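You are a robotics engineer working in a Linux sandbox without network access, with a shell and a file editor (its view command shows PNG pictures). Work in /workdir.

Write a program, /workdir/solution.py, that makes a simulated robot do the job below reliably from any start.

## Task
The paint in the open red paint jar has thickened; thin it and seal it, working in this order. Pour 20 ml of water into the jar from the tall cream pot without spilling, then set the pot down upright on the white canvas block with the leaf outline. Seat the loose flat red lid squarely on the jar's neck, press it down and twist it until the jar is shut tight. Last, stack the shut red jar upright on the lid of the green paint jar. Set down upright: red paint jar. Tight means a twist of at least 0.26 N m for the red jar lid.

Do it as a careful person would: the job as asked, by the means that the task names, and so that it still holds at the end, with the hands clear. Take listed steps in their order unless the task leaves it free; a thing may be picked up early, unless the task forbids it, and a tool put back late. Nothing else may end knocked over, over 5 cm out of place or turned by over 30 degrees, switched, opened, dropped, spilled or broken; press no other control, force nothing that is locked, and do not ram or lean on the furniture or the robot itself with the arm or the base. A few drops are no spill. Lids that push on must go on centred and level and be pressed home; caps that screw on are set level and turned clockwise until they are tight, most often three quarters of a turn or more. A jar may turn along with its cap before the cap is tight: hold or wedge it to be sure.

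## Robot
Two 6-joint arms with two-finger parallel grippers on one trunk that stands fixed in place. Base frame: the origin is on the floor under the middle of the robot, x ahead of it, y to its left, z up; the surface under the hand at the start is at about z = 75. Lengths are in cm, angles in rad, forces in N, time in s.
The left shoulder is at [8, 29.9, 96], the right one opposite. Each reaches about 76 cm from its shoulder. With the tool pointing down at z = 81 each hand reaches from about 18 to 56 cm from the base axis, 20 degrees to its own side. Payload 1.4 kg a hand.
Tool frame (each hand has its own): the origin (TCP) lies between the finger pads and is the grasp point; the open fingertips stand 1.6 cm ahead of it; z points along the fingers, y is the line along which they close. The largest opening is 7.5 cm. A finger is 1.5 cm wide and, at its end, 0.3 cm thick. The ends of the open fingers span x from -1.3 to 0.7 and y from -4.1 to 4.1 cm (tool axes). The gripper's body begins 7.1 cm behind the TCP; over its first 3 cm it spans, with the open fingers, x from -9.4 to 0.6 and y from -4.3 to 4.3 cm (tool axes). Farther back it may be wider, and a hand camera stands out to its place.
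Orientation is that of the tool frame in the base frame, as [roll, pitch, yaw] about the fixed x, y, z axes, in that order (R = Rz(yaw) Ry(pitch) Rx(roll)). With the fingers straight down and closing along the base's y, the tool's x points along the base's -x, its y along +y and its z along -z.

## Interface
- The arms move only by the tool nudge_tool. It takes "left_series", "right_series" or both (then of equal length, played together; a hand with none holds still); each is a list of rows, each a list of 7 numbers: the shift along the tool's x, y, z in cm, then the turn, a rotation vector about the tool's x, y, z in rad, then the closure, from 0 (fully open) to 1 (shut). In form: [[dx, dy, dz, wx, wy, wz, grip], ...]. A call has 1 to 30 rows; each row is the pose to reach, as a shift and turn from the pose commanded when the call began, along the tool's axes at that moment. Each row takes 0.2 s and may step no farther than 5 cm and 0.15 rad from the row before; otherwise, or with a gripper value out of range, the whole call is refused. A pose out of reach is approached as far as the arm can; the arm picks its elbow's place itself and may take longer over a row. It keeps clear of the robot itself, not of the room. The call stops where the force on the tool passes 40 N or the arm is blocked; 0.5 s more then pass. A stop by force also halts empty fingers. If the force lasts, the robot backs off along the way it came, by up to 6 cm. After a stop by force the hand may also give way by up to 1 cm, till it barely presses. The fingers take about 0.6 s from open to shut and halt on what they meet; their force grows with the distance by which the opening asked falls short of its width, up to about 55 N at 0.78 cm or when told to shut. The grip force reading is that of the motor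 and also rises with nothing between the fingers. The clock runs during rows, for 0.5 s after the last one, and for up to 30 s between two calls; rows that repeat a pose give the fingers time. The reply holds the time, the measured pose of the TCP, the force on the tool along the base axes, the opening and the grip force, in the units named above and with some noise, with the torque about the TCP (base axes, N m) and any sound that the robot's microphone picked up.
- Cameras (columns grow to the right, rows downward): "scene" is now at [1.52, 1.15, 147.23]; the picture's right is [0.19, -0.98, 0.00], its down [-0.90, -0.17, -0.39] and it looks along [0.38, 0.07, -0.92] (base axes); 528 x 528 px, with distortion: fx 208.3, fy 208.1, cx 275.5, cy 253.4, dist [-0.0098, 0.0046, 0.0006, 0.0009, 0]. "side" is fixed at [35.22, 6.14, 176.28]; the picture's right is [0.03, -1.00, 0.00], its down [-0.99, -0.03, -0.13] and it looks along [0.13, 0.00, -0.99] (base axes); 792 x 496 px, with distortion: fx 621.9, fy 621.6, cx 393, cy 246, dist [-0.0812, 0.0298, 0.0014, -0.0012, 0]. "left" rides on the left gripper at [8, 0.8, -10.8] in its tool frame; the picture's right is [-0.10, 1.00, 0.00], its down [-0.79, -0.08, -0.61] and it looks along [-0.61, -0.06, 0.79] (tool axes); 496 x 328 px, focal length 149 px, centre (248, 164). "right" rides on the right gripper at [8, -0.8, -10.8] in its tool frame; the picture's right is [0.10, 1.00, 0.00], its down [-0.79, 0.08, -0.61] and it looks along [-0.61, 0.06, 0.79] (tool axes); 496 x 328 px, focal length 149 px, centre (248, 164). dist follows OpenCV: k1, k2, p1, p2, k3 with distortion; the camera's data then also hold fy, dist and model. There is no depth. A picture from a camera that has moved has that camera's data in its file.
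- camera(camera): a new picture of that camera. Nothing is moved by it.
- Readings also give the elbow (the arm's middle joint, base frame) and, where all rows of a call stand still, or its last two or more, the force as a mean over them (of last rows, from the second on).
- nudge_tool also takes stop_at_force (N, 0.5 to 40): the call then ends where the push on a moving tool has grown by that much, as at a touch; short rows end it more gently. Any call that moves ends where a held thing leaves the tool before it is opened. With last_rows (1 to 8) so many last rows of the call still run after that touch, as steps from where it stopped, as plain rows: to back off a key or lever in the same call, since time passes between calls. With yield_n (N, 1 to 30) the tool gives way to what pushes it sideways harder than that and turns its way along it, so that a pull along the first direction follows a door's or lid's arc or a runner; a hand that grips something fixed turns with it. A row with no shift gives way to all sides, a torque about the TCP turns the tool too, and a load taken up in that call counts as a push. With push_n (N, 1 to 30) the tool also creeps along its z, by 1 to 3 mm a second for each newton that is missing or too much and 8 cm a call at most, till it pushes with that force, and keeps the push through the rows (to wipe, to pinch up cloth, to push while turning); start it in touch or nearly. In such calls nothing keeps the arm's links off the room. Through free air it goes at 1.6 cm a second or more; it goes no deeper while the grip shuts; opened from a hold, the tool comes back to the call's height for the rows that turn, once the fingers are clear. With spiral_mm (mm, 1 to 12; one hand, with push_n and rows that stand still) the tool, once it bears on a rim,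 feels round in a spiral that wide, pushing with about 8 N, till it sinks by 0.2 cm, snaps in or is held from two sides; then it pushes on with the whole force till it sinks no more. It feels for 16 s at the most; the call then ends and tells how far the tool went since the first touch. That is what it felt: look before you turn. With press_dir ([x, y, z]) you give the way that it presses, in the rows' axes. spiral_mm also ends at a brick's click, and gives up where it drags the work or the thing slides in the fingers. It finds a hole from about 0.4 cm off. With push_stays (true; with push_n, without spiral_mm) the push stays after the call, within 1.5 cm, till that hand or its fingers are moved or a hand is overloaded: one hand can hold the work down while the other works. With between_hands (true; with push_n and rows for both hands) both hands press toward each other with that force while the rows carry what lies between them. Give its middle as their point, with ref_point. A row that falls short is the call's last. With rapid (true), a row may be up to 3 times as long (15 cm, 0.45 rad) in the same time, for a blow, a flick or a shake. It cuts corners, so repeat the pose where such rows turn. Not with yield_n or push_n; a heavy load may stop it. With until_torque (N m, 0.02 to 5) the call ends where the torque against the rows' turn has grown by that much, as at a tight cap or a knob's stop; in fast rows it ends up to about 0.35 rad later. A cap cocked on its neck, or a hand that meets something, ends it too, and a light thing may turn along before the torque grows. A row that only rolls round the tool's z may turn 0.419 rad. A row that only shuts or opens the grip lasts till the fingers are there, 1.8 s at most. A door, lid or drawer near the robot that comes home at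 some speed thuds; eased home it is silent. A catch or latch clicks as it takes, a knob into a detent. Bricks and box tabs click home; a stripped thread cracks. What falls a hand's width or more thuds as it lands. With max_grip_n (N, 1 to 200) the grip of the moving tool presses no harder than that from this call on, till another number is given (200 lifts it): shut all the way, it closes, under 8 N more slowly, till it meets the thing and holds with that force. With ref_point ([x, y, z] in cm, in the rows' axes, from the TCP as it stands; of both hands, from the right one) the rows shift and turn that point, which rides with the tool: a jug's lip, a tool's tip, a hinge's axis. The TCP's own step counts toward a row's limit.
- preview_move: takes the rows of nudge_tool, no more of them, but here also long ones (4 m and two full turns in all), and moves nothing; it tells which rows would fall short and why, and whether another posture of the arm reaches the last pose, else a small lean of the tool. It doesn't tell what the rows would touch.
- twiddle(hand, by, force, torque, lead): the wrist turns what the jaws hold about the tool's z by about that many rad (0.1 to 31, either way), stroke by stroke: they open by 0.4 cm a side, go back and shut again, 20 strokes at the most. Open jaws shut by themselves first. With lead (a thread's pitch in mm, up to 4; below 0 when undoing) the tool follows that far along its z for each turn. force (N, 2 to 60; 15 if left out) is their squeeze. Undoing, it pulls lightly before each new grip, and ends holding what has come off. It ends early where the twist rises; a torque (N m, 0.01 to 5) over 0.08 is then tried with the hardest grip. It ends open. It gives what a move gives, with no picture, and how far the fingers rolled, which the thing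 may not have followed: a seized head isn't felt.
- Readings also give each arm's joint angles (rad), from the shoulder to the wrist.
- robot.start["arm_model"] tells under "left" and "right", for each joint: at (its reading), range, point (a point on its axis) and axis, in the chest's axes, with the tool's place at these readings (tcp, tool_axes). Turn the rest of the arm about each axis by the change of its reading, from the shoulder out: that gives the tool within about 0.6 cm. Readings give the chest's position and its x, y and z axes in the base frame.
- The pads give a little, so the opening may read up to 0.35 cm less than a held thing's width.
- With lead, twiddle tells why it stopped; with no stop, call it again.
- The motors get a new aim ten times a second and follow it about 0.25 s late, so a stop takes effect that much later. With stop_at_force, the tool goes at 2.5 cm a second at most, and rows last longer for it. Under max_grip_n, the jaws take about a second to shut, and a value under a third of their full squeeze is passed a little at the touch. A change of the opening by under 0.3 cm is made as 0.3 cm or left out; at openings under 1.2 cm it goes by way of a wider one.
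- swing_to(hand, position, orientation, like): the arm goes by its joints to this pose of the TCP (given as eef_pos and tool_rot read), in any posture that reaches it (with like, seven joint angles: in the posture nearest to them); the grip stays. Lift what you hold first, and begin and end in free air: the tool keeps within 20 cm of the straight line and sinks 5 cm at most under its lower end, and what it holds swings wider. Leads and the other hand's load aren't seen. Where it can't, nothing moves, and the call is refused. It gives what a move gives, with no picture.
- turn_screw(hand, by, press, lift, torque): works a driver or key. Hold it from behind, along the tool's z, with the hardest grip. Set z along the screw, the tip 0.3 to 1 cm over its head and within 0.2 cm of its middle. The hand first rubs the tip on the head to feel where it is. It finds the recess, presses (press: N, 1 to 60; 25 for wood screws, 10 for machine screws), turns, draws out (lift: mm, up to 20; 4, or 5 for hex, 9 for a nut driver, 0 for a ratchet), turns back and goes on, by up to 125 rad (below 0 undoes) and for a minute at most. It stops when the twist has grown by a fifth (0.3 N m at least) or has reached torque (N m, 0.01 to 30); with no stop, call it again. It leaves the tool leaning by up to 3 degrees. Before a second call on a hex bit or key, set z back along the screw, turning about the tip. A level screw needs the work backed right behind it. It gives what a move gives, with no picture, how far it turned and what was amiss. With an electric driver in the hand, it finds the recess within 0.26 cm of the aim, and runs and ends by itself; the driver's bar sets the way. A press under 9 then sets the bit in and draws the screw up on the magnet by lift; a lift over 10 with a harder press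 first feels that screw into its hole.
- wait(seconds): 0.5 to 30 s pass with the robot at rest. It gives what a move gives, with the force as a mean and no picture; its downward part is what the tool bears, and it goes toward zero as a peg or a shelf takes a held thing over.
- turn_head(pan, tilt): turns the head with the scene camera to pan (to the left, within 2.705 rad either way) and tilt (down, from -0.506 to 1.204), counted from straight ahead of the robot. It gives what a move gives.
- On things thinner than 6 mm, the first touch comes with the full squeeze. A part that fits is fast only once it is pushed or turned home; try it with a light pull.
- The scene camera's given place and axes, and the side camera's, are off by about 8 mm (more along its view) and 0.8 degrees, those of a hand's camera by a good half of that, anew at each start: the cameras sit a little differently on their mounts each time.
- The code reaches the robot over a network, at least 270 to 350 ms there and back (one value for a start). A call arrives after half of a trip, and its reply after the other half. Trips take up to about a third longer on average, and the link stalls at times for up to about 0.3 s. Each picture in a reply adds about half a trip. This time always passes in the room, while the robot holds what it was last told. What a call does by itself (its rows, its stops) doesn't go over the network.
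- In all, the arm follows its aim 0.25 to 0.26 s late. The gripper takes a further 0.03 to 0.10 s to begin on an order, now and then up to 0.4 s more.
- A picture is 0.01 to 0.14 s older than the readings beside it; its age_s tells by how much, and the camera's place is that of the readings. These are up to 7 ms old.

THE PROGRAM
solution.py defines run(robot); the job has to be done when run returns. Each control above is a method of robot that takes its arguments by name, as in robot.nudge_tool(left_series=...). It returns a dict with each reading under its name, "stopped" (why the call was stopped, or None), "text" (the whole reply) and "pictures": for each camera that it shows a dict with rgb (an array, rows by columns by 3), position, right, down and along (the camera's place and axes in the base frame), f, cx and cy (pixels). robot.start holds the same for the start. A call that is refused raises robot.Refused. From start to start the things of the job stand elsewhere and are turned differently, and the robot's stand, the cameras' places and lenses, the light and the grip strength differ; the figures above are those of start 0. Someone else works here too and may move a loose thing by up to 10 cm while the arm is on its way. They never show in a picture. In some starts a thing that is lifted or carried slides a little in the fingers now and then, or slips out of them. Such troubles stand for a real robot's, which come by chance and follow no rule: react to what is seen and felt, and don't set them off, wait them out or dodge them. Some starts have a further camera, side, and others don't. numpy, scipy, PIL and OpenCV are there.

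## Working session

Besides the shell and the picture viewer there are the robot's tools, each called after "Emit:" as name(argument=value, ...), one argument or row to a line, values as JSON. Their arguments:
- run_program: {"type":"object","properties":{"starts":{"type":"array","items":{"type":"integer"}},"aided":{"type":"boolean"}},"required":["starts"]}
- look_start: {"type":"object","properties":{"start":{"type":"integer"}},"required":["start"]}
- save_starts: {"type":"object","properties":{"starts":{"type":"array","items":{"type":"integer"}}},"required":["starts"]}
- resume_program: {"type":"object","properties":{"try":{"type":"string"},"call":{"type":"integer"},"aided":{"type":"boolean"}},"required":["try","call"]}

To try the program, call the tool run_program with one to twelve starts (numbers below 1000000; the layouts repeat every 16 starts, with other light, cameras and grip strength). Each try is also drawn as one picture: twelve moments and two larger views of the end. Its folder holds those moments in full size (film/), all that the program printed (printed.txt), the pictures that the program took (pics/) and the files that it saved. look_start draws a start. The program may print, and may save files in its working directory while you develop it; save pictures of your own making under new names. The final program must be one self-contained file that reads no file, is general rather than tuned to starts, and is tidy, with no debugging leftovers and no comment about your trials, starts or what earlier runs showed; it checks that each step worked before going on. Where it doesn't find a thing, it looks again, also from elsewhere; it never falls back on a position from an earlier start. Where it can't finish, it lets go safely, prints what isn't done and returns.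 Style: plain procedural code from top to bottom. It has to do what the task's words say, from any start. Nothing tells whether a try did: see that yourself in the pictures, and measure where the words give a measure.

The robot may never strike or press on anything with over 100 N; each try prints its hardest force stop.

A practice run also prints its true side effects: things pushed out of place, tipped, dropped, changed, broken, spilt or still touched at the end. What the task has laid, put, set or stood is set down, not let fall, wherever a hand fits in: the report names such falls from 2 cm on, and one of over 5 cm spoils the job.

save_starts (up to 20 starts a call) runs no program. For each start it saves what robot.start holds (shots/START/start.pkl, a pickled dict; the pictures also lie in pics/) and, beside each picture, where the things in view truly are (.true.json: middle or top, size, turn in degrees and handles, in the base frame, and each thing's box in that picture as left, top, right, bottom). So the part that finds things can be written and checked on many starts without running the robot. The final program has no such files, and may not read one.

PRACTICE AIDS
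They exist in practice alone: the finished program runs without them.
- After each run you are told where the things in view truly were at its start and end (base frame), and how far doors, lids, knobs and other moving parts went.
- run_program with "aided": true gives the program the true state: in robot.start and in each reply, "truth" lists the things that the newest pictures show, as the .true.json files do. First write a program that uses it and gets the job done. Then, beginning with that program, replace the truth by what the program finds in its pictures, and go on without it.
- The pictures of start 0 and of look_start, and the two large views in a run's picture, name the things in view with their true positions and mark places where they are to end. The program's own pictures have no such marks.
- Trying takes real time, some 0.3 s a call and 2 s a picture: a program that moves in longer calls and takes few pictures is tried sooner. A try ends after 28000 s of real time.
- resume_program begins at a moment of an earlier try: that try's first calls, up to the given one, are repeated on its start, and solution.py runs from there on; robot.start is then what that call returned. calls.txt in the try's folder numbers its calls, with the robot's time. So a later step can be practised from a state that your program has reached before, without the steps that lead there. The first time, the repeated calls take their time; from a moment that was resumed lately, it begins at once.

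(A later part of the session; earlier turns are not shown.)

View /workdir/dev/m.png

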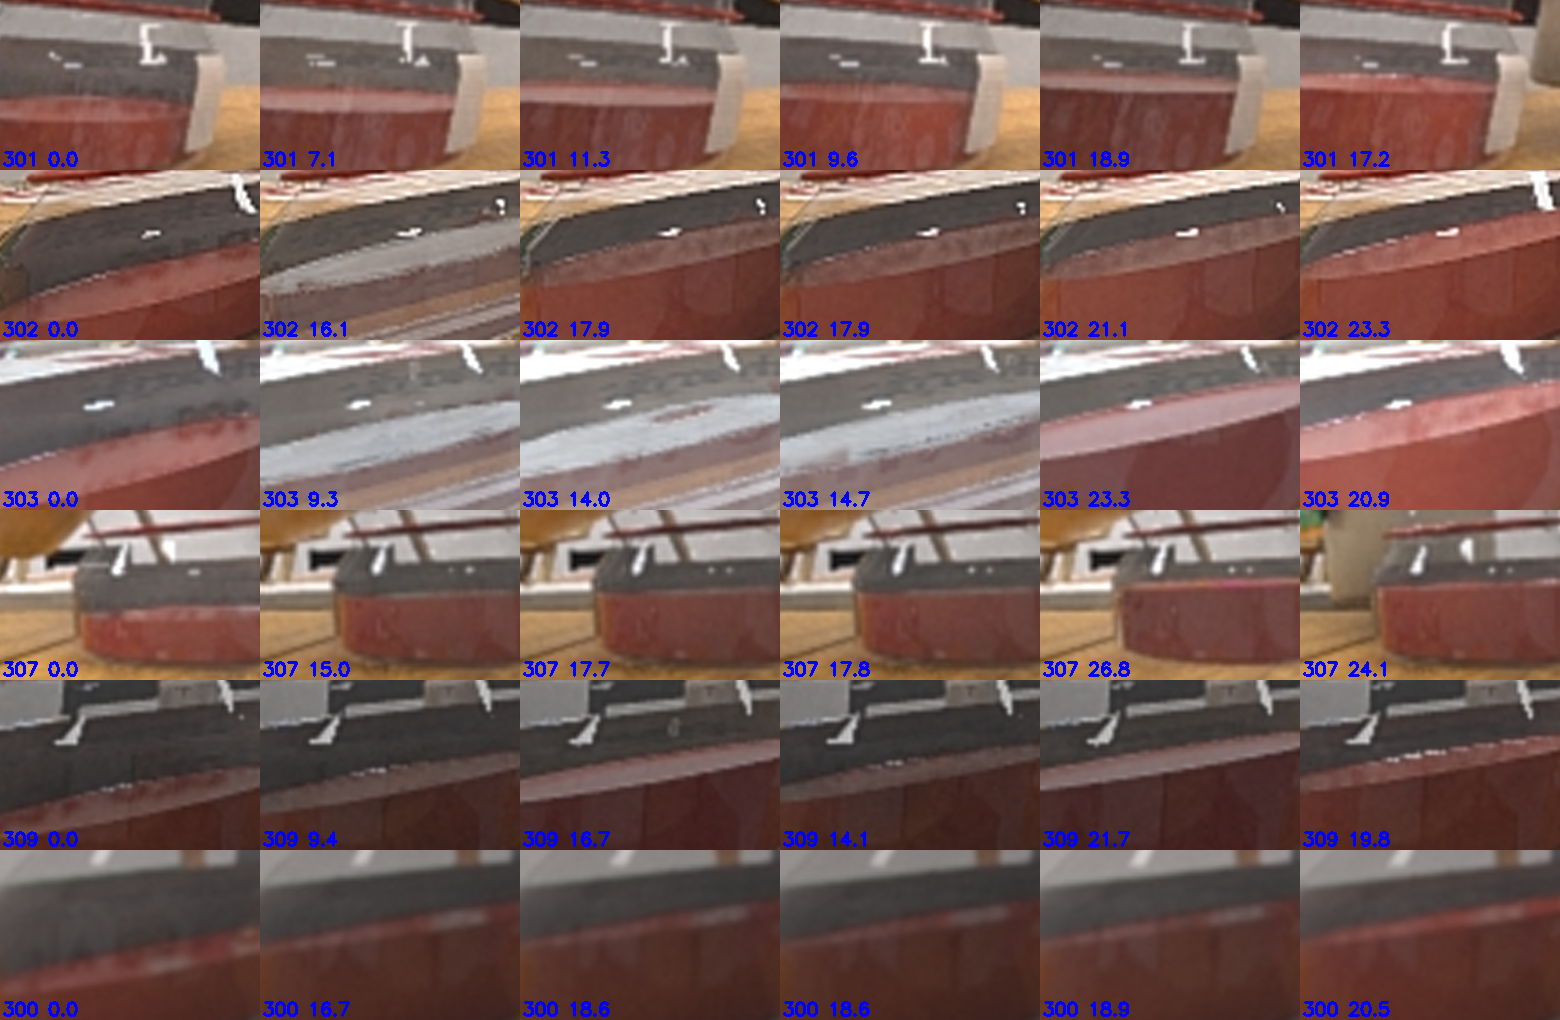

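```bash
cd /workdir/dev && wc -l p?_*.py && cat p1_arm.py p2_cam.py
```

```text
  300 p1_arm.py
  172 p2_cam.py
   86 p3_find.py
  167 p4_plan.py
  206 p5_hand.py
  191 p6_survey.py
   81 p7_pour.py
  103 p8_gauge.py
  168 p8_seal.py
  130 p9_run.py
 1604 total
"""Thin the red paint with 20 ml of water, seal the jar and stack it on the green jar.

Lengths are in cm, angles in rad, volumes in ml.  A pose is [x, y, z, heading, pitch] of the
TCP in the base frame, with the jaws closing level and the pitch counted down from the level.
"""
from itertools import chain
from types import SimpleNamespace

import cv2
import numpy as np
from scipy import ndimage
from scipy.optimize import least_squares
from scipy.spatial.distance import cdist
from scipy.spatial.transform import Rotation

TABLE = 75.0
UP = np.array([0.0, 0.0, 1.0])
JOINTS = [0, 1, 3, 4, 5, 6]                 # the readings hold an unused third joint
FRICTION_LAG = np.array([0.004, 0.013, 0.009, 0.008, 0.0065, 0.005])
STIFFNESS = np.array([8000, 8000, 8000, 1000, 1000, 1000])      # N cm per rad
FULL_OPENING = 7.5
SQUEEZE = 0.75                              # a firm grip, yet no snapping shut that would flick a slipping thing over
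HEADINGS = np.arange(-18, 18) * np.pi / 18

world = SimpleNamespace(head_error=np.zeros(6), body_margin=0.0, clutter=np.full((2, 2), 99.0), levels=[], poured=0.0, capped=False)


class Trouble(Exception):
    """A step didn't go as it should."""


# ---------------------------------------------------------------- geometry

def turn(vector):
    return Rotation.from_rotvec(vector).as_matrix()


def turn_vector(matrix):
    return Rotation.from_matrix(matrix).as_rotvec()


def about(axis, angle):
    """Rotation matrices about the x, y or z axis (0, 1, 2), for one angle or many."""
    angle = np.asarray(angle, float)
    i, j = (axis + 1) % 3, (axis + 2) % 3
    matrix = np.zeros(angle.shape + (3, 3))
    matrix[..., axis, axis] = 1
    matrix[..., i, i] = matrix[..., j, j] = np.cos(angle)
    matrix[..., j, i] = np.sin(angle)
    matrix[..., i, j] = -np.sin(angle)
    return matrix


def tool_axes(heading, pitch):
    """The tool pointing to `heading`, `pitch` below the level, with the jaws closing level."""
    return about(2, heading) @ about(1, np.pi / 2 + np.asarray(pitch))


def level_way(heading):
    heading = np.asarray(heading, float)
    return np.stack([np.cos(heading), np.sin(heading), 0 * heading], -1)


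def heading_of(vector):
    return np.arctan2(vector[..., 1], vector[..., 0])


def wrapped(angle):
    return (angle + np.pi) % (2 * np.pi) - np.pi


def length(vector):
    return np.linalg.norm(vector, axis=-1)


def at_height(place, z):
    return np.array([place[0], place[1], z], float)


def choices(*options):
    """Every combination of the options, as flat arrays."""
    return [grid.ravel() for grid in np.meshgrid(*options)]


def poses_at(position, heading, pitch):
    """An array of poses from positions, headings and pitches that broadcast together."""
    return np.stack(np.broadcast_arrays(*np.moveaxis(position, -1, 0), heading, pitch), -1)


def moved(poses, up=0.0, back=0.0):
    """Poses raised by `up` and drawn back along the fingers by `back`."""
    position = poses[..., :3] + up * UP - back * tool_axes(poses[..., 3], poses[..., 4])[..., 2]
    return poses_at(position, poses[..., 3], poses[..., 4])


# ---------------------------------------------------------------- the arms

def make_arm(name, start):
    """Link lengths, state and (so far zero) corrections of one arm."""
    model = start["arm_model"][name]
    points, at = np.array(model["point"]), np.array(model["at"])
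    axes, tcp = np.array(model["tool_axes"]).T, np.array(model["tcp"])
    wrist = points[6] + axes[:, 2] * ((points[5] - points[6]) @ axes[:, 2])
    forearm = points[4] - points[3]
    sign = model["axis"][0][2]
    arm = SimpleNamespace(
        name=name, sign=sign, limits=np.array(model["range"])[JOINTS].T,
        base=at_height(points[0], 0) + start["chest position"], shoulder=length((points[1] - points[0])[:2]),
        upper=length(points[3] - points[1]), fore=length(forearm), link=length(wrist - points[4]),
        bend=at[1] + at[3] - np.arctan2(forearm @ level_way(sign * at[0]), forearm[2]),
        tip=axes.T @ (tcp - wrist), offsets=np.zeros(6), sag=0.0, droop=np.zeros(6), weight=0.0, closure=0.0, load=None)
    read_arm(arm, start)
    arm.aim = arm.joints
    picture = start["pictures"][name]
    position, axes = forward(arm, arm.joints, true=False)
    arm.read_mount = arm.mount = (axes.T @ (picture["position"] - position), axes.T @ camera_axes(picture))
    return arm


def read_arm(arm, reply):
    axes = Rotation.from_euler("xyz", reply[arm.name + "_tool_rot"]).as_matrix()
    arm.joints = inverse(arm, np.array(reply[arm.name + "_eef_pos"]), axes, true=False)[0]
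    arm.opening = reply[arm.name + "_gripper_width"]
    arm.force = np.array(reply[arm.name + "_ft_force"])
    arm.torque = np.array(reply[arm.name + "_ft_torque"])


def skeleton(arm, joints, true=True):
    """Elbow, forearm's end, wrist, TCP and tool axes for joint readings (one set or many)."""
    q = np.moveaxis(joints + arm.offsets * true, -1, 0)
    out = level_way(arm.sign * q[0])
    elbow, forearm_end, wrist = [
        size * (np.sin(angle)[..., None] * out + np.cos(angle)[..., None] * UP)
        for size, angle in ((arm.upper, q[1]), (arm.fore, q[1] + q[2] - arm.bend), (arm.link, q[1] + q[2] + q[3]))]
    elbow = elbow + arm.base + arm.shoulder * out + arm.sag * true * UP
    forearm_end = forearm_end + elbow
    wrist = wrist + forearm_end
    axes = (about(2, arm.sign * q[0]) @ about(1, q[1] + q[2] + q[3])
            @ about(0, arm.sign * (q[4] - np.pi / 2)) @ about(2, arm.sign * q[5]))
    return elbow, forearm_end, wrist, wrist + axes @ arm.tip, axes


def forward(arm, joints, true=True):
    return skeleton(arm, joints, true)[3:]


def pose_of(arm):
    position, axes = forward(arm, arm.joints)
    heading = heading_of(axes[:, 1]) - np.pi / 2
    return np.r_[position, heading, np.arctan2(-axes[2, 2], axes[:, 2] @ level_way(heading))]


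def inverse(arm, position, axes, true=True):
    """Joint readings for poses (one or many), and how far (rad) they stay from the joints' ends."""
    wrist = position - axes @ arm.tip - arm.base - arm.sag * true * UP
    yaw = heading_of(wrist)
    local = about(2, -yaw) @ axes
    pitch = np.arctan2(local[..., 0, 2], local[..., 2, 2]) % (2 * np.pi)
    out = length(wrist[..., :2]) - arm.shoulder - arm.link * np.sin(pitch)
    up = wrist[..., 2] - arm.link * np.cos(pitch)
    cosine = (out ** 2 + up ** 2 - arm.upper ** 2 - arm.fore ** 2) / (2 * arm.upper * arm.fore)
    fold = np.arccos(np.clip(cosine, -1, 1))
    lean = np.arctan2(out, up) - np.arctan2(arm.fore * np.sin(fold), arm.upper + arm.fore * np.cos(fold))
    joints = np.stack([arm.sign * yaw, lean, fold + arm.bend, pitch - lean - fold - arm.bend,
                       np.pi / 2 - arm.sign * np.arcsin(np.clip(local[..., 1, 2], -1, 1)),
                       arm.sign * np.arctan2(local[..., 1, 0], local[..., 1, 1])], -1) - arm.offsets * true
    room = np.minimum(joints - arm.limits[0], arm.limits[1] - joints).min(-1)
    return joints, np.minimum(room, np.where(cosine < 1, fold - 0.15, -1))


def joints_for(arm, poses):
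    return inverse(arm, poses[..., :3], tool_axes(poses[..., 3], poses[..., 4]))


# ---------------------------------------------------------------- moving

def note(reply):
    """Take in a reply's readings, and mind a thing that has left a hand."""
    for arm in world.arms:
        read_arm(arm, reply)
    for arm in world.arms:
        if arm.load and arm.opening < arm.load.width - SQUEEZE + 0.2:
            name, arm.load, arm.weight = arm.load.thing.name, None, 0.0
            raise Trouble(f"the {name} slipped from the {arm.name} hand")


def pause(seconds=0.5):
    note(world.robot.wait(seconds=seconds))


def droop(arm, joints):
    """How far the joints must be aimed beyond a posture to bear the weight in the hand."""
    heights = forward(arm, joints + np.r_[np.zeros((1, 6)), 1e-4 * np.eye(6)])[0][:, 2]
    return arm.weight * (heights[1:] - heights[0]) / 1e-4 / STIFFNESS


def steps_between(arm, path):
    """The shift and the turn of the tool between consecutive joint readings."""
    position, axes = forward(arm, path, true=False)
    return length(np.diff(position, axis=0)), length(turn_vector(axes[1:] @ axes[:-1].transpose(0, 2, 1)))


def resampled(path, way, marks):
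    return np.stack([np.interp(marks, way, column) for column in np.transpose(path)], -1)


def aims_for(arm, path, slack=False):
    """Aims that lead each joint along a path by its friction lag, its droop and, unless `slack`, other strain."""
    strain = arm.aim - arm.joints - arm.droop
    lag = np.clip(strain, -FRICTION_LAG, FRICTION_LAG)
    strain = np.clip(strain - lag, -120 / STIFFNESS, 120 / STIFFNESS)
    aims = [arm.aim]
    for before, joints in zip([arm.joints, *path], path):
        strain = strain - slack * np.clip(strain, -0.01, 0.01)
        lag = np.clip(lag + 4 * (joints - before), -FRICTION_LAG, FRICTION_LAG)
        arm.droop = arm.droop + np.clip(droop(arm, joints) - arm.droop, -0.02, 0.02)
        aims.append(np.clip(joints + lag + strain + arm.droop, *arm.limits))
    shift, swing = steps_between(arm, np.array(aims))
    way = np.r_[0, np.cumsum(1 + np.floor(np.maximum(shift / 4.7, swing / 0.145)))]
    return resampled(aims, way, np.arange(1, way[-1] + 1))


def follow(arm, aims):
    """Aim the joints at these readings, one a row."""
    for first in range(0, len(aims), 30):
        position, axes = forward(arm, arm.aim, true=False)
        there, turned = forward(arm, aims[first:first + 30], true=False)
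        rows = np.c_[(there - position) @ axes, turn_vector(axes.T @ turned), np.full(len(there), arm.closure)]
        reply = world.robot.nudge_tool(**{arm.name + "_series": rows.tolist()})
        read_arm(arm, reply)
        short = "out of reach" in reply["text"]
        arm.aim = arm.joints + arm.droop * short if reply["stopped"] or short else aims[first:first + 30][-1]
        note(reply)
        if short:
            world.body_margin += 0.7
        if reply["stopped"] or short:
            raise Trouble(f"the {arm.name} arm " + (reply["stopped"] or "fell short"))


def timed(arm, path, speed):
    """Resample a joint path into rows of about `speed` cm a second, easing in and out."""
    shift, swing = steps_between(arm, path)
    way = np.r_[0, np.cumsum(np.maximum(shift, 30 * swing) + 1e-6)]
    count = int(np.ceil(way[-1] / (0.2 * speed)))
    paces = np.ones(1) if count == 1 else np.minimum(np.minimum(np.arange(1, count + 3), np.arange(count + 2, 0, -1)), 3)
    return resampled(path, way, way[-1] * np.cumsum(paces) / paces.sum())


def route(arm, poses):
    """Poses every 2 cm or so through waypoints, swinging about the shoulder in between."""
    poses = np.array(poses)
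    bearing = heading_of(poses[:, :3] - arm.base)
    polar = np.c_[length(poses[:, :2] - arm.base[:2]), bearing, poses[:, 2], wrapped(poses[:, 3] - bearing), poses[:, 4]]
    counts = 2 + (length(np.diff(polar, axis=0) * (1, 40, 1, 15, 15)) / 2).astype(int)
    pieces = [np.linspace(a, b, count)[1:] for a, b, count in zip(polar, polar[1:], counts)]
    reach, bearing, z, heading, pitch = np.concatenate([polar[:1], *pieces]).T
    return np.c_[arm.base[:2] + reach[:, None] * level_way(bearing)[:, :2], z, heading + bearing, pitch]


def glide(arm, *poses, speed=8.0, slack=False):
    """Move through the poses."""
    path, room = joints_for(arm, route(arm, [pose_of(arm), *poses]))
    if room[1:].min() < -0.03:
        raise Trouble(f"the {arm.name} hand can't reach {np.round(poses[-1][:3], 1)}")
    path[0] = arm.joints
    follow(arm, aims_for(arm, timed(arm, path, speed), slack))


def miss_of(arm, pose):
    """How far the hand is from a pose, counting 0.1 rad as 1 cm."""
    position, axes = forward(arm, arm.joints)
    return max(length(position - pose[:3]), 10 * length(turn_vector(axes @ tool_axes(*pose[3:]).T)))


def settle(arm, pose, within=0.15, tries=4):
    """Creep onto a nearby pose against the joints' friction.  Returns the miss that is left."""
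    for _ in range(tries):
        if within < miss_of(arm, pose) < 2.0:
            glide(arm, pose, speed=5.0)
    return miss_of(arm, pose)


def bear(arm, weight):
    """Make the hand, where it is, bear a weight in N; with a negative one it presses down."""
    arm.weight = weight
    rows = 3 + int(abs(droop(arm, arm.joints) - arm.droop).max() / 0.02)
    follow(arm, aims_for(arm, [arm.joints] * rows, slack=True))


def set_jaws(arm, opening):
    arm.closure = float(np.clip(1 - opening / FULL_OPENING, 0, 1))
    note(world.robot.nudge_tool(**{arm.name + "_series": [[0, 0, 0, 0, 0, 0, arm.closure]]}))


def grip(arm, width):
    """Close the jaws on something of that width.  Returns whether they have it."""
    set_jaws(arm, width - SQUEEZE)
    return 0.2 - SQUEEZE < arm.opening - width < 0.3


# ---------------------------------------------------------------- cameras

def camera_axes(picture):
    return Rotation.from_matrix(np.stack([picture["right"], picture["down"], picture["along"]], 1)).as_matrix()


def make_view(camera, picture):
    """A picture with its lens and its camera's pose, as given and as corrected."""
    view = SimpleNamespace(
        camera=camera, rgb=np.ascontiguousarray(picture["rgb"]), given=(np.array(picture["position"]), camera_axes(picture)),
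        focal=np.array([picture["f"], picture.get("fy", picture["f"])]), middle=np.array([picture["cx"], picture["cy"]]) - 0.5,
        dist=np.array(picture.get("dist", np.zeros(5)), float), arm=getattr(world, camera, None))
    if view.arm:
        axes = view.given[1] @ view.arm.read_mount[1].T
        view.joints = inverse(view.arm, view.given[0] - axes @ view.arm.read_mount[0], axes, true=False)[0]
    place_view(view)
    return view


def place_view(view):
    if view.arm:
        position, axes = forward(view.arm, view.joints)
        view.position, view.axes = position + axes @ view.arm.mount[0], axes @ view.arm.mount[1]
    else:
        view.position = view.given[0] + view.given[1] @ world.head_error[:3]
        view.axes = view.given[1] @ turn(world.head_error[3:])


def look(camera):
    return make_view(camera, world.robot.camera(camera=camera)["pictures"][camera])


def project(view, points):
    """Pixels of points in the base frame; those behind the camera land far outside the picture."""
    local = (points - view.position) @ view.axes
    depth = np.maximum(local[..., 2], 1e-3)
    x, y = np.clip(local[..., 0] / depth, -9, 9), np.clip(local[..., 1] / depth, -9, 9)
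    k1, k2, p1, p2, k3 = view.dist
    r2 = x * x + y * y
    scale = 1 + r2 * (k1 + r2 * (k2 + r2 * k3))
    bent = np.stack([x * scale + 2 * p1 * x * y + p2 * (r2 + 2 * x * x),
                     y * scale + 2 * p2 * x * y + p1 * (r2 + 2 * y * y)], -1)
    return np.where(local[..., 2:] > 0.5, bent * view.focal + view.middle, -1e4)


def sample(image, pixels):
    """Image values at a 2-D array of pixel places; zero outside the picture."""
    return cv2.remap(image, pixels.astype(np.float32), None, cv2.INTER_LINEAR)


def plane_grid(low, high, step, z):
    x, y = np.meshgrid(np.arange(low[0], high[0], step), np.arange(low[1], high[1], step), indexing="ij")
    return np.stack([x, y, np.full_like(x, z)], -1)


def tints(rgb):
    """Logarithms of red over green and of blue over green.  Where red is overexposed, blue tells how warm the colour is."""
    logs = np.log(rgb.astype(np.float32) + 8)
    red, blue = logs[..., 0] - logs[..., 1], logs[..., 2] - logs[..., 1]
    return np.where(rgb[..., 0] > 243, np.maximum(red, -0.45 * blue), red), blue


def wood_mask(rgb):
    red, blue = tints(cv2.GaussianBlur(rgb, (0, 0), 1.2))
    return (red > 0.1) & (red < 0.62) & (blue < -0.33) & (blue < 0.1 - 1.1 * red)


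# ---------------------------------------------------------------- self-calibration

def table_features(view):
    """Marks in the table's grain: places on the table, rays in the camera's axes, descriptors."""
    low, step = np.array([15.0, -55.0]), 0.14
    grid = plane_grid(low, (90, 55), step, TABLE)
    pixels = project(view, grid)
    grey = cv2.remap(cv2.cvtColor(view.rgb, cv2.COLOR_RGB2GRAY), pixels.astype(np.float32), None, cv2.INTER_CUBIC)
    usable = cv2.erode(wood_mask(view.rgb).astype(np.uint8), np.ones((5, 5)), borderValue=0)
    usable = sample(usable, pixels) * (view.position[2] - TABLE > 0.35 * length(grid - view.position))
    marks, descriptors = cv2.SIFT_create(2000, contrastThreshold=0.012, edgeThreshold=20).detectAndCompute(grey, usable)
    places = low + step * (np.array([mark.pt[::-1] for mark in marks]).reshape(-1, 2) - 0.25)
    rays = (np.c_[places, np.full(len(places), TABLE)] - view.position) @ view.axes
    return places, rays / rays[:, 2:], descriptors


def match_features(first, second, reach):
    """Rays to the marks that two pictures share, or None."""
    if min(len(first[0]), len(second[0])) < 20:
        return None
    a, b = first[2], second[2]
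    unlike = (a * a).sum(1)[:, None] + (b * b).sum(1) - 2 * a @ b.T
    unlike[cdist(first[0], second[0]) > reach] = 1e9
    best = np.argpartition(unlike, 1, axis=1)[:, :2]
    scores = np.take_along_axis(unlike, best, 1)
    i = np.flatnonzero((scores[:, 0] < 0.68 * scores[:, 1]) & (scores[:, 1] < 1e9))
    j = best[i, 0]
    if len(i) < 15:
        return None
    mapping, agree = cv2.findHomography(first[0][i], second[0][j], cv2.RANSAC, 0.25)
    if mapping is None or agree.sum() < 15:
        return None
    keep = np.flatnonzero(agree)[:80]
    return first[1][i[keep]], second[1][j[keep]]


def transfer_error(first, second, rays, seen):
    """Pixel errors of table marks carried over from one camera pose to another."""
    ways = rays @ first.axes.T
    local = (first.position + ways * ((TABLE - first.position[2]) / ways[:, 2:]) - second.position) @ second.axes
    return (local[:, :2] / local[:, 2:] - seen[:, :2]) * second.focal


def apply_errors(errors, views):
    """Set both arms' joint offsets, sag and camera mounts, and each picture's play."""
    for arm, part in zip(world.arms, errors[:26].reshape(2, 13)):
        arm.offsets, arm.sag = part[:6], part[6]
        arm.mount = (arm.read_mount[0] + part[7:10], turn(part[10:]) @ arm.read_mount[1])
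    for view, play in zip(views, errors[26:].reshape(-1, 6)):
        place_view(view)
        view.position, view.axes = view.position + play[:3], turn(play[3:]) @ view.axes


def fit_errors(views, pairs, errors):
    """Gauss-Newton fit of the errors that make the shared marks agree.  Returns them and the median miss."""
    spread = np.r_[([0.007, 0.008, 0.01, 0.05, 0.05, 0.06, 0.15, 0.5, 0.2, 0.7] + [0.006] * 3) * 2,
                   ([0.07] * 3 + [0.003] * 3) * len(views)]
    for tolerance in (20, 8, 3, 1.2, 0.7, 0.7):
        poses = []
        for nudge in np.r_[np.eye(26, len(errors)) * 1e-5, np.zeros((1, len(errors)))]:
            apply_errors(errors + nudge, views)
            poses.append([(view.position, view.axes) for view in views])
        slopes = np.zeros((len(views), 6, len(errors)))
        for n, view in enumerate(views):
            slopes[n, :, :26] = np.array([np.r_[pose[n][0] - view.position, turn_vector(pose[n][1] @ view.axes.T)]
                                          for pose in poses[:26]]).T / 1e-5
            slopes[n, :, 26 + 6 * n:32 + 6 * n] = np.eye(6)
        normal, pull, misses = np.diag(spread ** -2), errors / spread ** 2, []
        for (i, j), (rays, seen) in pairs.items():
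            miss = transfer_error(views[i], views[j], rays, seen)
            changes = [transfer_error(shifted(views[i], step[:6]), shifted(views[j], step[6:]), rays, seen) - miss
                       for step in np.eye(12) * 1e-5]
            slope = np.stack(changes, -1).reshape(-1, 12) / 1e-5
            weighted = slope.T / np.repeat(1 + (length(miss) / tolerance) ** 2, 2)
            both = np.r_[slopes[i], slopes[j]]
            normal += both.T @ (weighted @ slope) @ both
            pull += both.T @ (weighted @ miss.ravel())
            misses.append(length(miss))
        errors = errors - np.linalg.solve(normal, pull)
    apply_errors(errors, views)
    return errors, np.median(np.concatenate(misses))


def shifted(view, step):
    return SimpleNamespace(position=view.position + step[:3], axes=turn(step[3:]) @ view.axes, focal=view.focal)


def calibrate(views):
    """Find where the hands and their cameras truly are from the table's grain.  Returns whether that worked."""
    errors = np.zeros(26 + 6 * len(views))
    apply_errors(errors, views)
    for reach in (9.0, 2.0):
        features = [table_features(view) for view in views]
        pairs = {(i, j): match_features(features[i], features[j], reach) for i in range(len(views)) for j in range(i)}
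        pairs = {key: pair for key, pair in pairs.items() if pair}
        if not pairs:
            return False
        errors, miss = fit_errors(views, pairs, errors)
    links = [sum(n in key for key in pairs) for n in range(len(views))]
    print(f"calibration: {len(pairs)} pairs of pictures agree within {miss:.2f} px")
    good = miss < 1 and all(sum(view.arm is arm and count > 1 for view, count in zip(views, links)) >= 5 for arm in world.arms)
    apply_errors(errors * good, views)
    return good
```

```bash
cd /workdir/dev && cat p3_find.py p4_plan.py
```

```text
# ---------------------------------------------------------------- finding things

def make_thing(name, radius, height, mix, rims, half=(0.0, 0.0), **holding):
    """`mix` weighs the colours that set the thing off; a rim is (radius, far height, near height, sign)."""
    return SimpleNamespace(name=name, radius=radius, height=height, mix=mix, rims=rims, half=half,
                           yaw=0.0, foot=None, doubts=[], **holding)


RING = [(2.55, 4.7, 4.7, 1), (2.25, 4.7, 4.7, -1)]
LID = make_thing("red lid", 2.55, 1.4, (1, -2, 1), [(2.55, 1.4, 0.0, 1)],
                 grip=1.95, opening=6.5, weight=0.2, pitches=(np.pi / 2, 1.3, 1.1), slant=np.pi / 2)
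JAR = make_thing("red jar", 3.0, 6.0, (1, -2, 1), RING,
                 grip=3.2, opening=7.5, weight=1.8, pitches=(np.pi / 2, 1.3, 1.0, 0.8, 0.64), slant=np.pi / 2)
POT = make_thing("pot", 3.55, 10.0, (0, 0, 1), [(3.55, 10, 10, 1), (3.15, 10, 10, -1)],
                 grip=5.5, opening=7.5, weight=3.0, pitches=(0.55, 0.7, 0.85, 1.1, 1.35, np.pi / 2), slant=0.55)
GREEN = make_thing("green jar", 3.0, 6.3, (-1, 1.5, -0.5), [(2.55, 6.3, 4.9, 1)])
CANVAS = make_thing("leaf canvas", 0.0, 1.6, (0, 0, 1), [(0.0, 1.6, 0.0, 1)], half=(9.0, 6.5))
THINGS = [LID, JAR, POT, GREEN, CANVAS]
AROUND = level_way(np.arange(48) * np.pi / 24)


def slopes_of(view, mix, blur=0.9):
    image = view.rgb.astype(np.float32) @ np.float32(mix)
    return np.stack([ndimage.gaussian_filter(image, blur, order=order) for order in ((0, 1), (1, 0))], -1)


def sample_finely(image, pixels):
    places = np.moveaxis(pixels, -1, 0)[::-1]
    return np.stack([ndimage.map_coordinates(plane, places, order=1) for plane in np.moveaxis(image, -1, 0)], -1)


def outline(radius, half, yaw):
    """Points along a circle, or else a rectangle, about the origin, and the outward direction at each."""
    if radius:
        return radius * AROUND, AROUND
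    corners = np.array([(1, -1, 0), (1, 1, 0), (-1, 1, 0), (-1, -1, 0)]) * (*half, 0) @ about(2, yaw).T
    sides = [np.linspace(a, b, 14)[1:-1] for a, b in zip(corners, np.roll(corners, -1, 0))]
    return np.concatenate(sides), level_way(yaw + np.repeat(np.arange(4), 12) * np.pi / 2)


def rim_scores(view, slopes, thing, feet, yaw=0.0):
    """How well (up to 1) the picture's edges follow the rims of a thing standing at each of `feet`."""
    middle, scores = feet.mean(0), []
    for radius, far, near, sign in thing.rims:
        rim, ways = outline(radius, thing.half, yaw)
        rim = rim + np.where(((view.position - middle - rim) * ways).sum(1) > 0, near, far)[:, None] * UP
        along = project(view, middle + rim + 0.01 * np.cross(UP, ways)) - project(view, middle + rim)
        outward = along[:, ::-1] * (-1, 1) / (length(along)[:, None] + 1e-9)
        rise = (sample_finely(slopes, project(view, feet[:, None] + rim)) * outward).sum(-1)
        scores.append(np.tanh(-sign * rise / 15).mean(1))
    return np.mean(scores, 0)


def locate(view, thing, guess, reach, yaw=0.0, screens=()):
    """The best place for a thing's foot near `guess`, and its score; `screens` are solids that hide a part of it."""
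    slopes = slopes_of(view, thing.mix) * ~covered_by(view, screens, 0.15)[..., None]
    for span, step in ((reach, 0.12), (0.2, 0.02)):
        feet = plane_grid(guess - span, guess + span + step / 2, step, guess[2]).reshape(-1, 3)
        scores = rim_scores(view, slopes, thing, feet, yaw)
        guess = feet[scores.argmax()]
    return guess, scores.max()


def bare_side(view, foot):
    """The heading of the middle of the jar's side that has no label."""
    wall = foot + JAR.radius * AROUND + np.array([2.1, 2.5, 2.9])[:, None, None] * UP
    coloured = np.clip((sample(np.subtract(*tints(view.rgb)), project(view, wall)).mean(0) - 0.52) / 0.2, -1, 1)
    rays = view.position - wall[0]
    facing = np.maximum((rays * AROUND).sum(1) / length(rays[:, :2]) - 0.3, 0)
    fits = np.where(AROUND @ AROUND.T > 0.09, 1, -1) @ (facing * coloured)
    return heading_of(np.exp(4 * (fits - fits.max())) @ AROUND)


def may_show_leaf(view, canvas):
    """False if a canvas isn't mostly blank, or plainly shows a round drawing where a leaf would be long and narrow."""
    local = plane_grid(1.4 - np.array(canvas.half), np.array(canvas.half) - 1.4, 0.1, canvas.height)
    rgb = sample(view.rgb, project(view, canvas.foot + local @ about(2, canvas.yaw).T))
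    grey = rgb[..., 1].astype(np.float32)
    paper = ndimage.grey_closing(grey, 7)
    blank = ndimage.minimum_filter(paper, 9) > 0.7 * np.percentile(paper, 80)
    marks = local[blank & (grey < 0.96 * paper)]
    roundness = np.divide(*np.linalg.eigvalsh(np.cov(marks[:, :2].T))) if len(marks) > 100 else 0
    print(f"canvas wood {wood_mask(rgb).mean():.2f} blank {blank.mean():.2f} marks {len(marks)} round {roundness:.2f}")  #DEV
    return wood_mask(rgb).mean() < 0.25 and (roundness < 0.62 or blank.mean() < 0.9)


# ---------------------------------------------------------------- keeping clear

CHART_CORNER, CHART_END, CELL = np.array([0.0, -80.0]), np.array([100.0, 80.0]), 1 / 3
CLUTTER_HEIGHT, ARM_MARGIN = 14.0, 1.0


def solid(foot, height, radius=0.0, half=(0.0, 0.0), yaw=0.0):
    """An upright box with rounded corners; without `half` sizes, a cylinder."""
    return SimpleNamespace(foot=np.array(foot, float), height=height, radius=radius, half=half, yaw=yaw)


def trunk():
    """The robot's beam, mast and shoulders, with the margin that its controller keeps."""
    margin = world.body_margin
    return [solid((4, 0, 81 - margin), 9.5 + 2 * margin, 2 + margin, half=(10, 42)), solid((0, 0, 0), 160, 6 + margin),
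            solid((6, 30, 83), 18, 6.5 + margin), solid((6, -30, 83), 18, 6.5 + margin)]


def gap_to(body, points):
    """Signed distance of points from a solid."""
    local = (points - body.foot) @ about(2, body.yaw)
    aside = length(np.maximum(abs(local[..., :2]) - body.half, 0)) - body.radius
    over = abs(local[..., 2] - body.height / 2) - body.height / 2
    return np.hypot(np.maximum(aside, 0), np.maximum(over, 0)) + np.minimum(np.maximum(aside, over), 0)


def hand_balls(arm, opening):
    """Balls [x, y, z, radius] in the tool frame that cover the fingers, the gripper's body and its camera."""
    balls = []
    for z, back, radius in ((1.3, -0.6, 0.3), (0, -1.1, 0.4), (-1.5, -2.4, 0.6), (-3, -3.9, 0.8), (-4.5, -5.4, 1.1), (-6.2, -7.8, 1.4)):
        balls += [(x, side * (opening / 2 + radius), z, radius)
                  for x in np.linspace(0.65 - radius, back, 2 + int(-back / 2)) for side in (1, -1)]
    balls += [(x, y, -8.6, 1.7) for x in (-8, -5.6, -3.2, -0.8) for y in (-3, 0, 3)]
    balls += [(-4.4, 0, z, 3.1) for z in (-11.5, -14.5, -17.5)] + [(x, 0, -12.3, 0.8) for x in (0, 2, 4, 6)]
    return np.array(balls + [(8.6, -0.8 * arm.sign, -12.1, 1.7)])


def load_balls(load):
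    """Small balls [x, y, z, radius] in the tool frame along the wall of a round thing that is held."""
    thing = load.thing
    wall = np.array([(thing.radius - 0.3) * way + z * UP
                     for way in AROUND[::4] for z in np.linspace(0.3, thing.height - 0.3, 2 + int(thing.height / 3))])
    return np.c_[load.foot + wall @ tool_axes(0, load.pitch), np.full(len(wall), 0.3)]


def make_load(thing, pitch, grip):
    """A thing standing upright in a hand of that pitch, its foot (in the tool frame) `grip` under the TCP."""
    return SimpleNamespace(thing=thing, pitch=pitch, foot=-grip * UP @ tool_axes(0, pitch), width=2 * thing.radius)


def arm_balls(arm, joints, opening, load=None):
    """Balls [x, y, z, radius] that cover the forearm, the hand and what it holds, for one posture or many."""
    elbow, forearm_end, wrist, position, axes = skeleton(arm, joints)
    balls = np.r_[hand_balls(arm, opening), load_balls(load)] if load else hand_balls(arm, opening)
    slope, out = joints[..., 1:4].sum(-1)[..., None], level_way(arm.sign * joints[..., 0])
    motor = wrist + 5.3 * (np.sin(slope) * UP - np.cos(slope) * out)
    links = [elbow + part * (forearm_end - elbow) for part in (0.2, 0.4, 0.6, 0.8, 1)] + [(forearm_end + motor) / 2, motor]
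    centres = np.concatenate([np.stack(links, -2), position[..., None, :] + balls[:, :3] @ np.swapaxes(axes, -1, -2)], -2)
    radii = np.broadcast_to(np.r_[[4.5] * 5, 4, 3.7, balls[:, 3]], centres.shape[:-1])
    return np.concatenate([centres, radii[..., None]], -1)


def mate_of(arm):
    return world.left if arm is world.right else world.right


def mate_balls(arm):
    """The other arm's balls, with the margin that the robot's controller keeps."""
    mate = mate_of(arm)
    return arm_balls(mate, mate.joints, mate.opening, mate.load) + (0, 0, 0, ARM_MARGIN)


def held(thing):
    """The arm that holds a thing, or None."""
    return next((arm for arm in world.arms if arm.load and arm.load.thing is thing), None)


def solids(*but):
    """The trunk and the things that stand about, except for those named."""
    return trunk() + [thing for thing in THINGS if thing.foot is not None and not held(thing) and thing not in but]


def map_value(chart, points):
    """Values of a chart of the table at points."""
    return ndimage.map_coordinates(chart, np.moveaxis((points[..., :2] - CHART_CORNER) / CELL, -1, 0), order=1, mode="nearest")


def clearance(balls, bodies, others=None):
    """The least gap (up to 4 cm) of each set of balls to the table, the clutter, the solids and other balls."""
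    centres, radii = balls[..., :3], balls[..., 3]
    gaps = centres[..., 2] - TABLE + np.where(radii < 0.5, 2.0, 0.0)
    gaps = np.minimum(gaps, np.maximum(map_value(world.clutter, centres), centres[..., 2] - TABLE - CLUTTER_HEIGHT))
    for body in bodies:
        gaps = np.minimum(gaps, gap_to(body, centres))
    if others is not None:
        others = others.reshape(-1, 4)
        gaps = np.minimum(gaps, (cdist(centres.reshape(-1, 3), others[:, :3]) - others[:, 3]).min(1).reshape(gaps.shape))
    return np.minimum((gaps - radii).min(-1), 4.0)


def merits(arm, sequences, bodies, opening, load=None, others=None):
    """A score up to 2 for each sequence of poses: negative where it is out of reach or too close to something."""
    joints, room = joints_for(arm, sequences)
    room = room.min(-1)
    scores = np.full(room.shape, -9.0)
    reached = room > 0.04
    if reached.any():
        gaps = clearance(arm_balls(arm, joints[reached], opening, load), bodies, others).min(-1)
        scores[reached] = np.where(gaps > 0.7, np.minimum(gaps, 3) / 3 + np.minimum(room[reached], 0.3) / 0.3, -9)
    return scores


def candidate_ways(arm, here, goal):
    """Waypoints to try between two poses: the direct way, higher ways and detours, then poses anywhere round the middle."""
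    rises, detours = choices((0, 1.5, 3, 5, 7, 10, 14, 18), (0, -5, 5, -10, 10, -15, 15))
    aside = np.r_[level_way(heading_of(goal - here) + np.pi / 2), 0, 0]
    for n in np.argsort(rises * (4 if arm.load else 1) + 0.8 * abs(detours), kind="stable"):
        z = min(here[2], goal[2]) + rises[n]
        ends = [moved(here, up=max(z - here[2], 0)), moved(goal, up=max(z - goal[2], 0))]
        direct = route(arm, ends)
        yield [ends[0], *[direct[int(part * len(direct))] + detours[n] * aside for part in (0.3, 0.7) if detours[n]], ends[1]]
    direct, random = route(arm, [here, goal]), np.random.default_rng(0)
    for spread in np.linspace(0.3, 1.5, 300):
        offset = spread * random.normal(size=5) * (8, 8, 5, 0.6, 0 if arm.load else 0.3)
        yield [moved(direct[random.integers(len(direct))] + offset, up=max(-2 * offset[2], 0))]


def find_way(arm, goal, others):
    """Waypoints of a way to a pose that is clear of things and of other balls, or None."""
    here, bodies, best, least = pose_of(arm), solids(), None, 1.2
    for vias in candidate_ways(arm, here, goal):
        poses = route(arm, [here, *vias, goal])
        path, room = joints_for(arm, poses)
        if room[1:].min() > min(0, room[0]) - 0.01 and not (arm.load and over_edge(poses)):
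            gaps = clearance(arm_balls(arm, path, arm.opening, arm.load), bodies, others)
            steps = 0.4 * np.arange(len(gaps))
            wanted = np.minimum(np.minimum(gaps[0] + steps, gaps[-1] + steps[::-1]) - 0.5, 1.6 if arm.load else 2.0)
            if (wanted - gaps).max() < least:
                best, least = [*vias, goal], (wanted - gaps).max()
            if least <= 0:
                break
    return best


def travel(arm, goal, speed=14.0):
    """Go to a pose by a clear way; with a load, rather round things than over them."""
    way = find_way(arm, goal, mate_balls(arm))
    if not way:
        raise Trouble(f"the {arm.name} hand has no clear way to {np.round(goal[:3], 1)}")
    glide(arm, *way, speed=speed)


def over_edge(poses):
    """Whether a way comes closer to the table's edge than its ends lie."""
    margins = map_value(world.table, poses)
    return margins.min() < min(margins[0], margins[-1], 5) - 1


def parking_pose(arm):
    return np.array([22, -44 * arm.sign, 98, -0.7 * arm.sign, 1.25])


def park(arm):
    if miss_of(arm, parking_pose(arm)) > 2:
        travel(arm, parking_pose(arm), speed=18)
```

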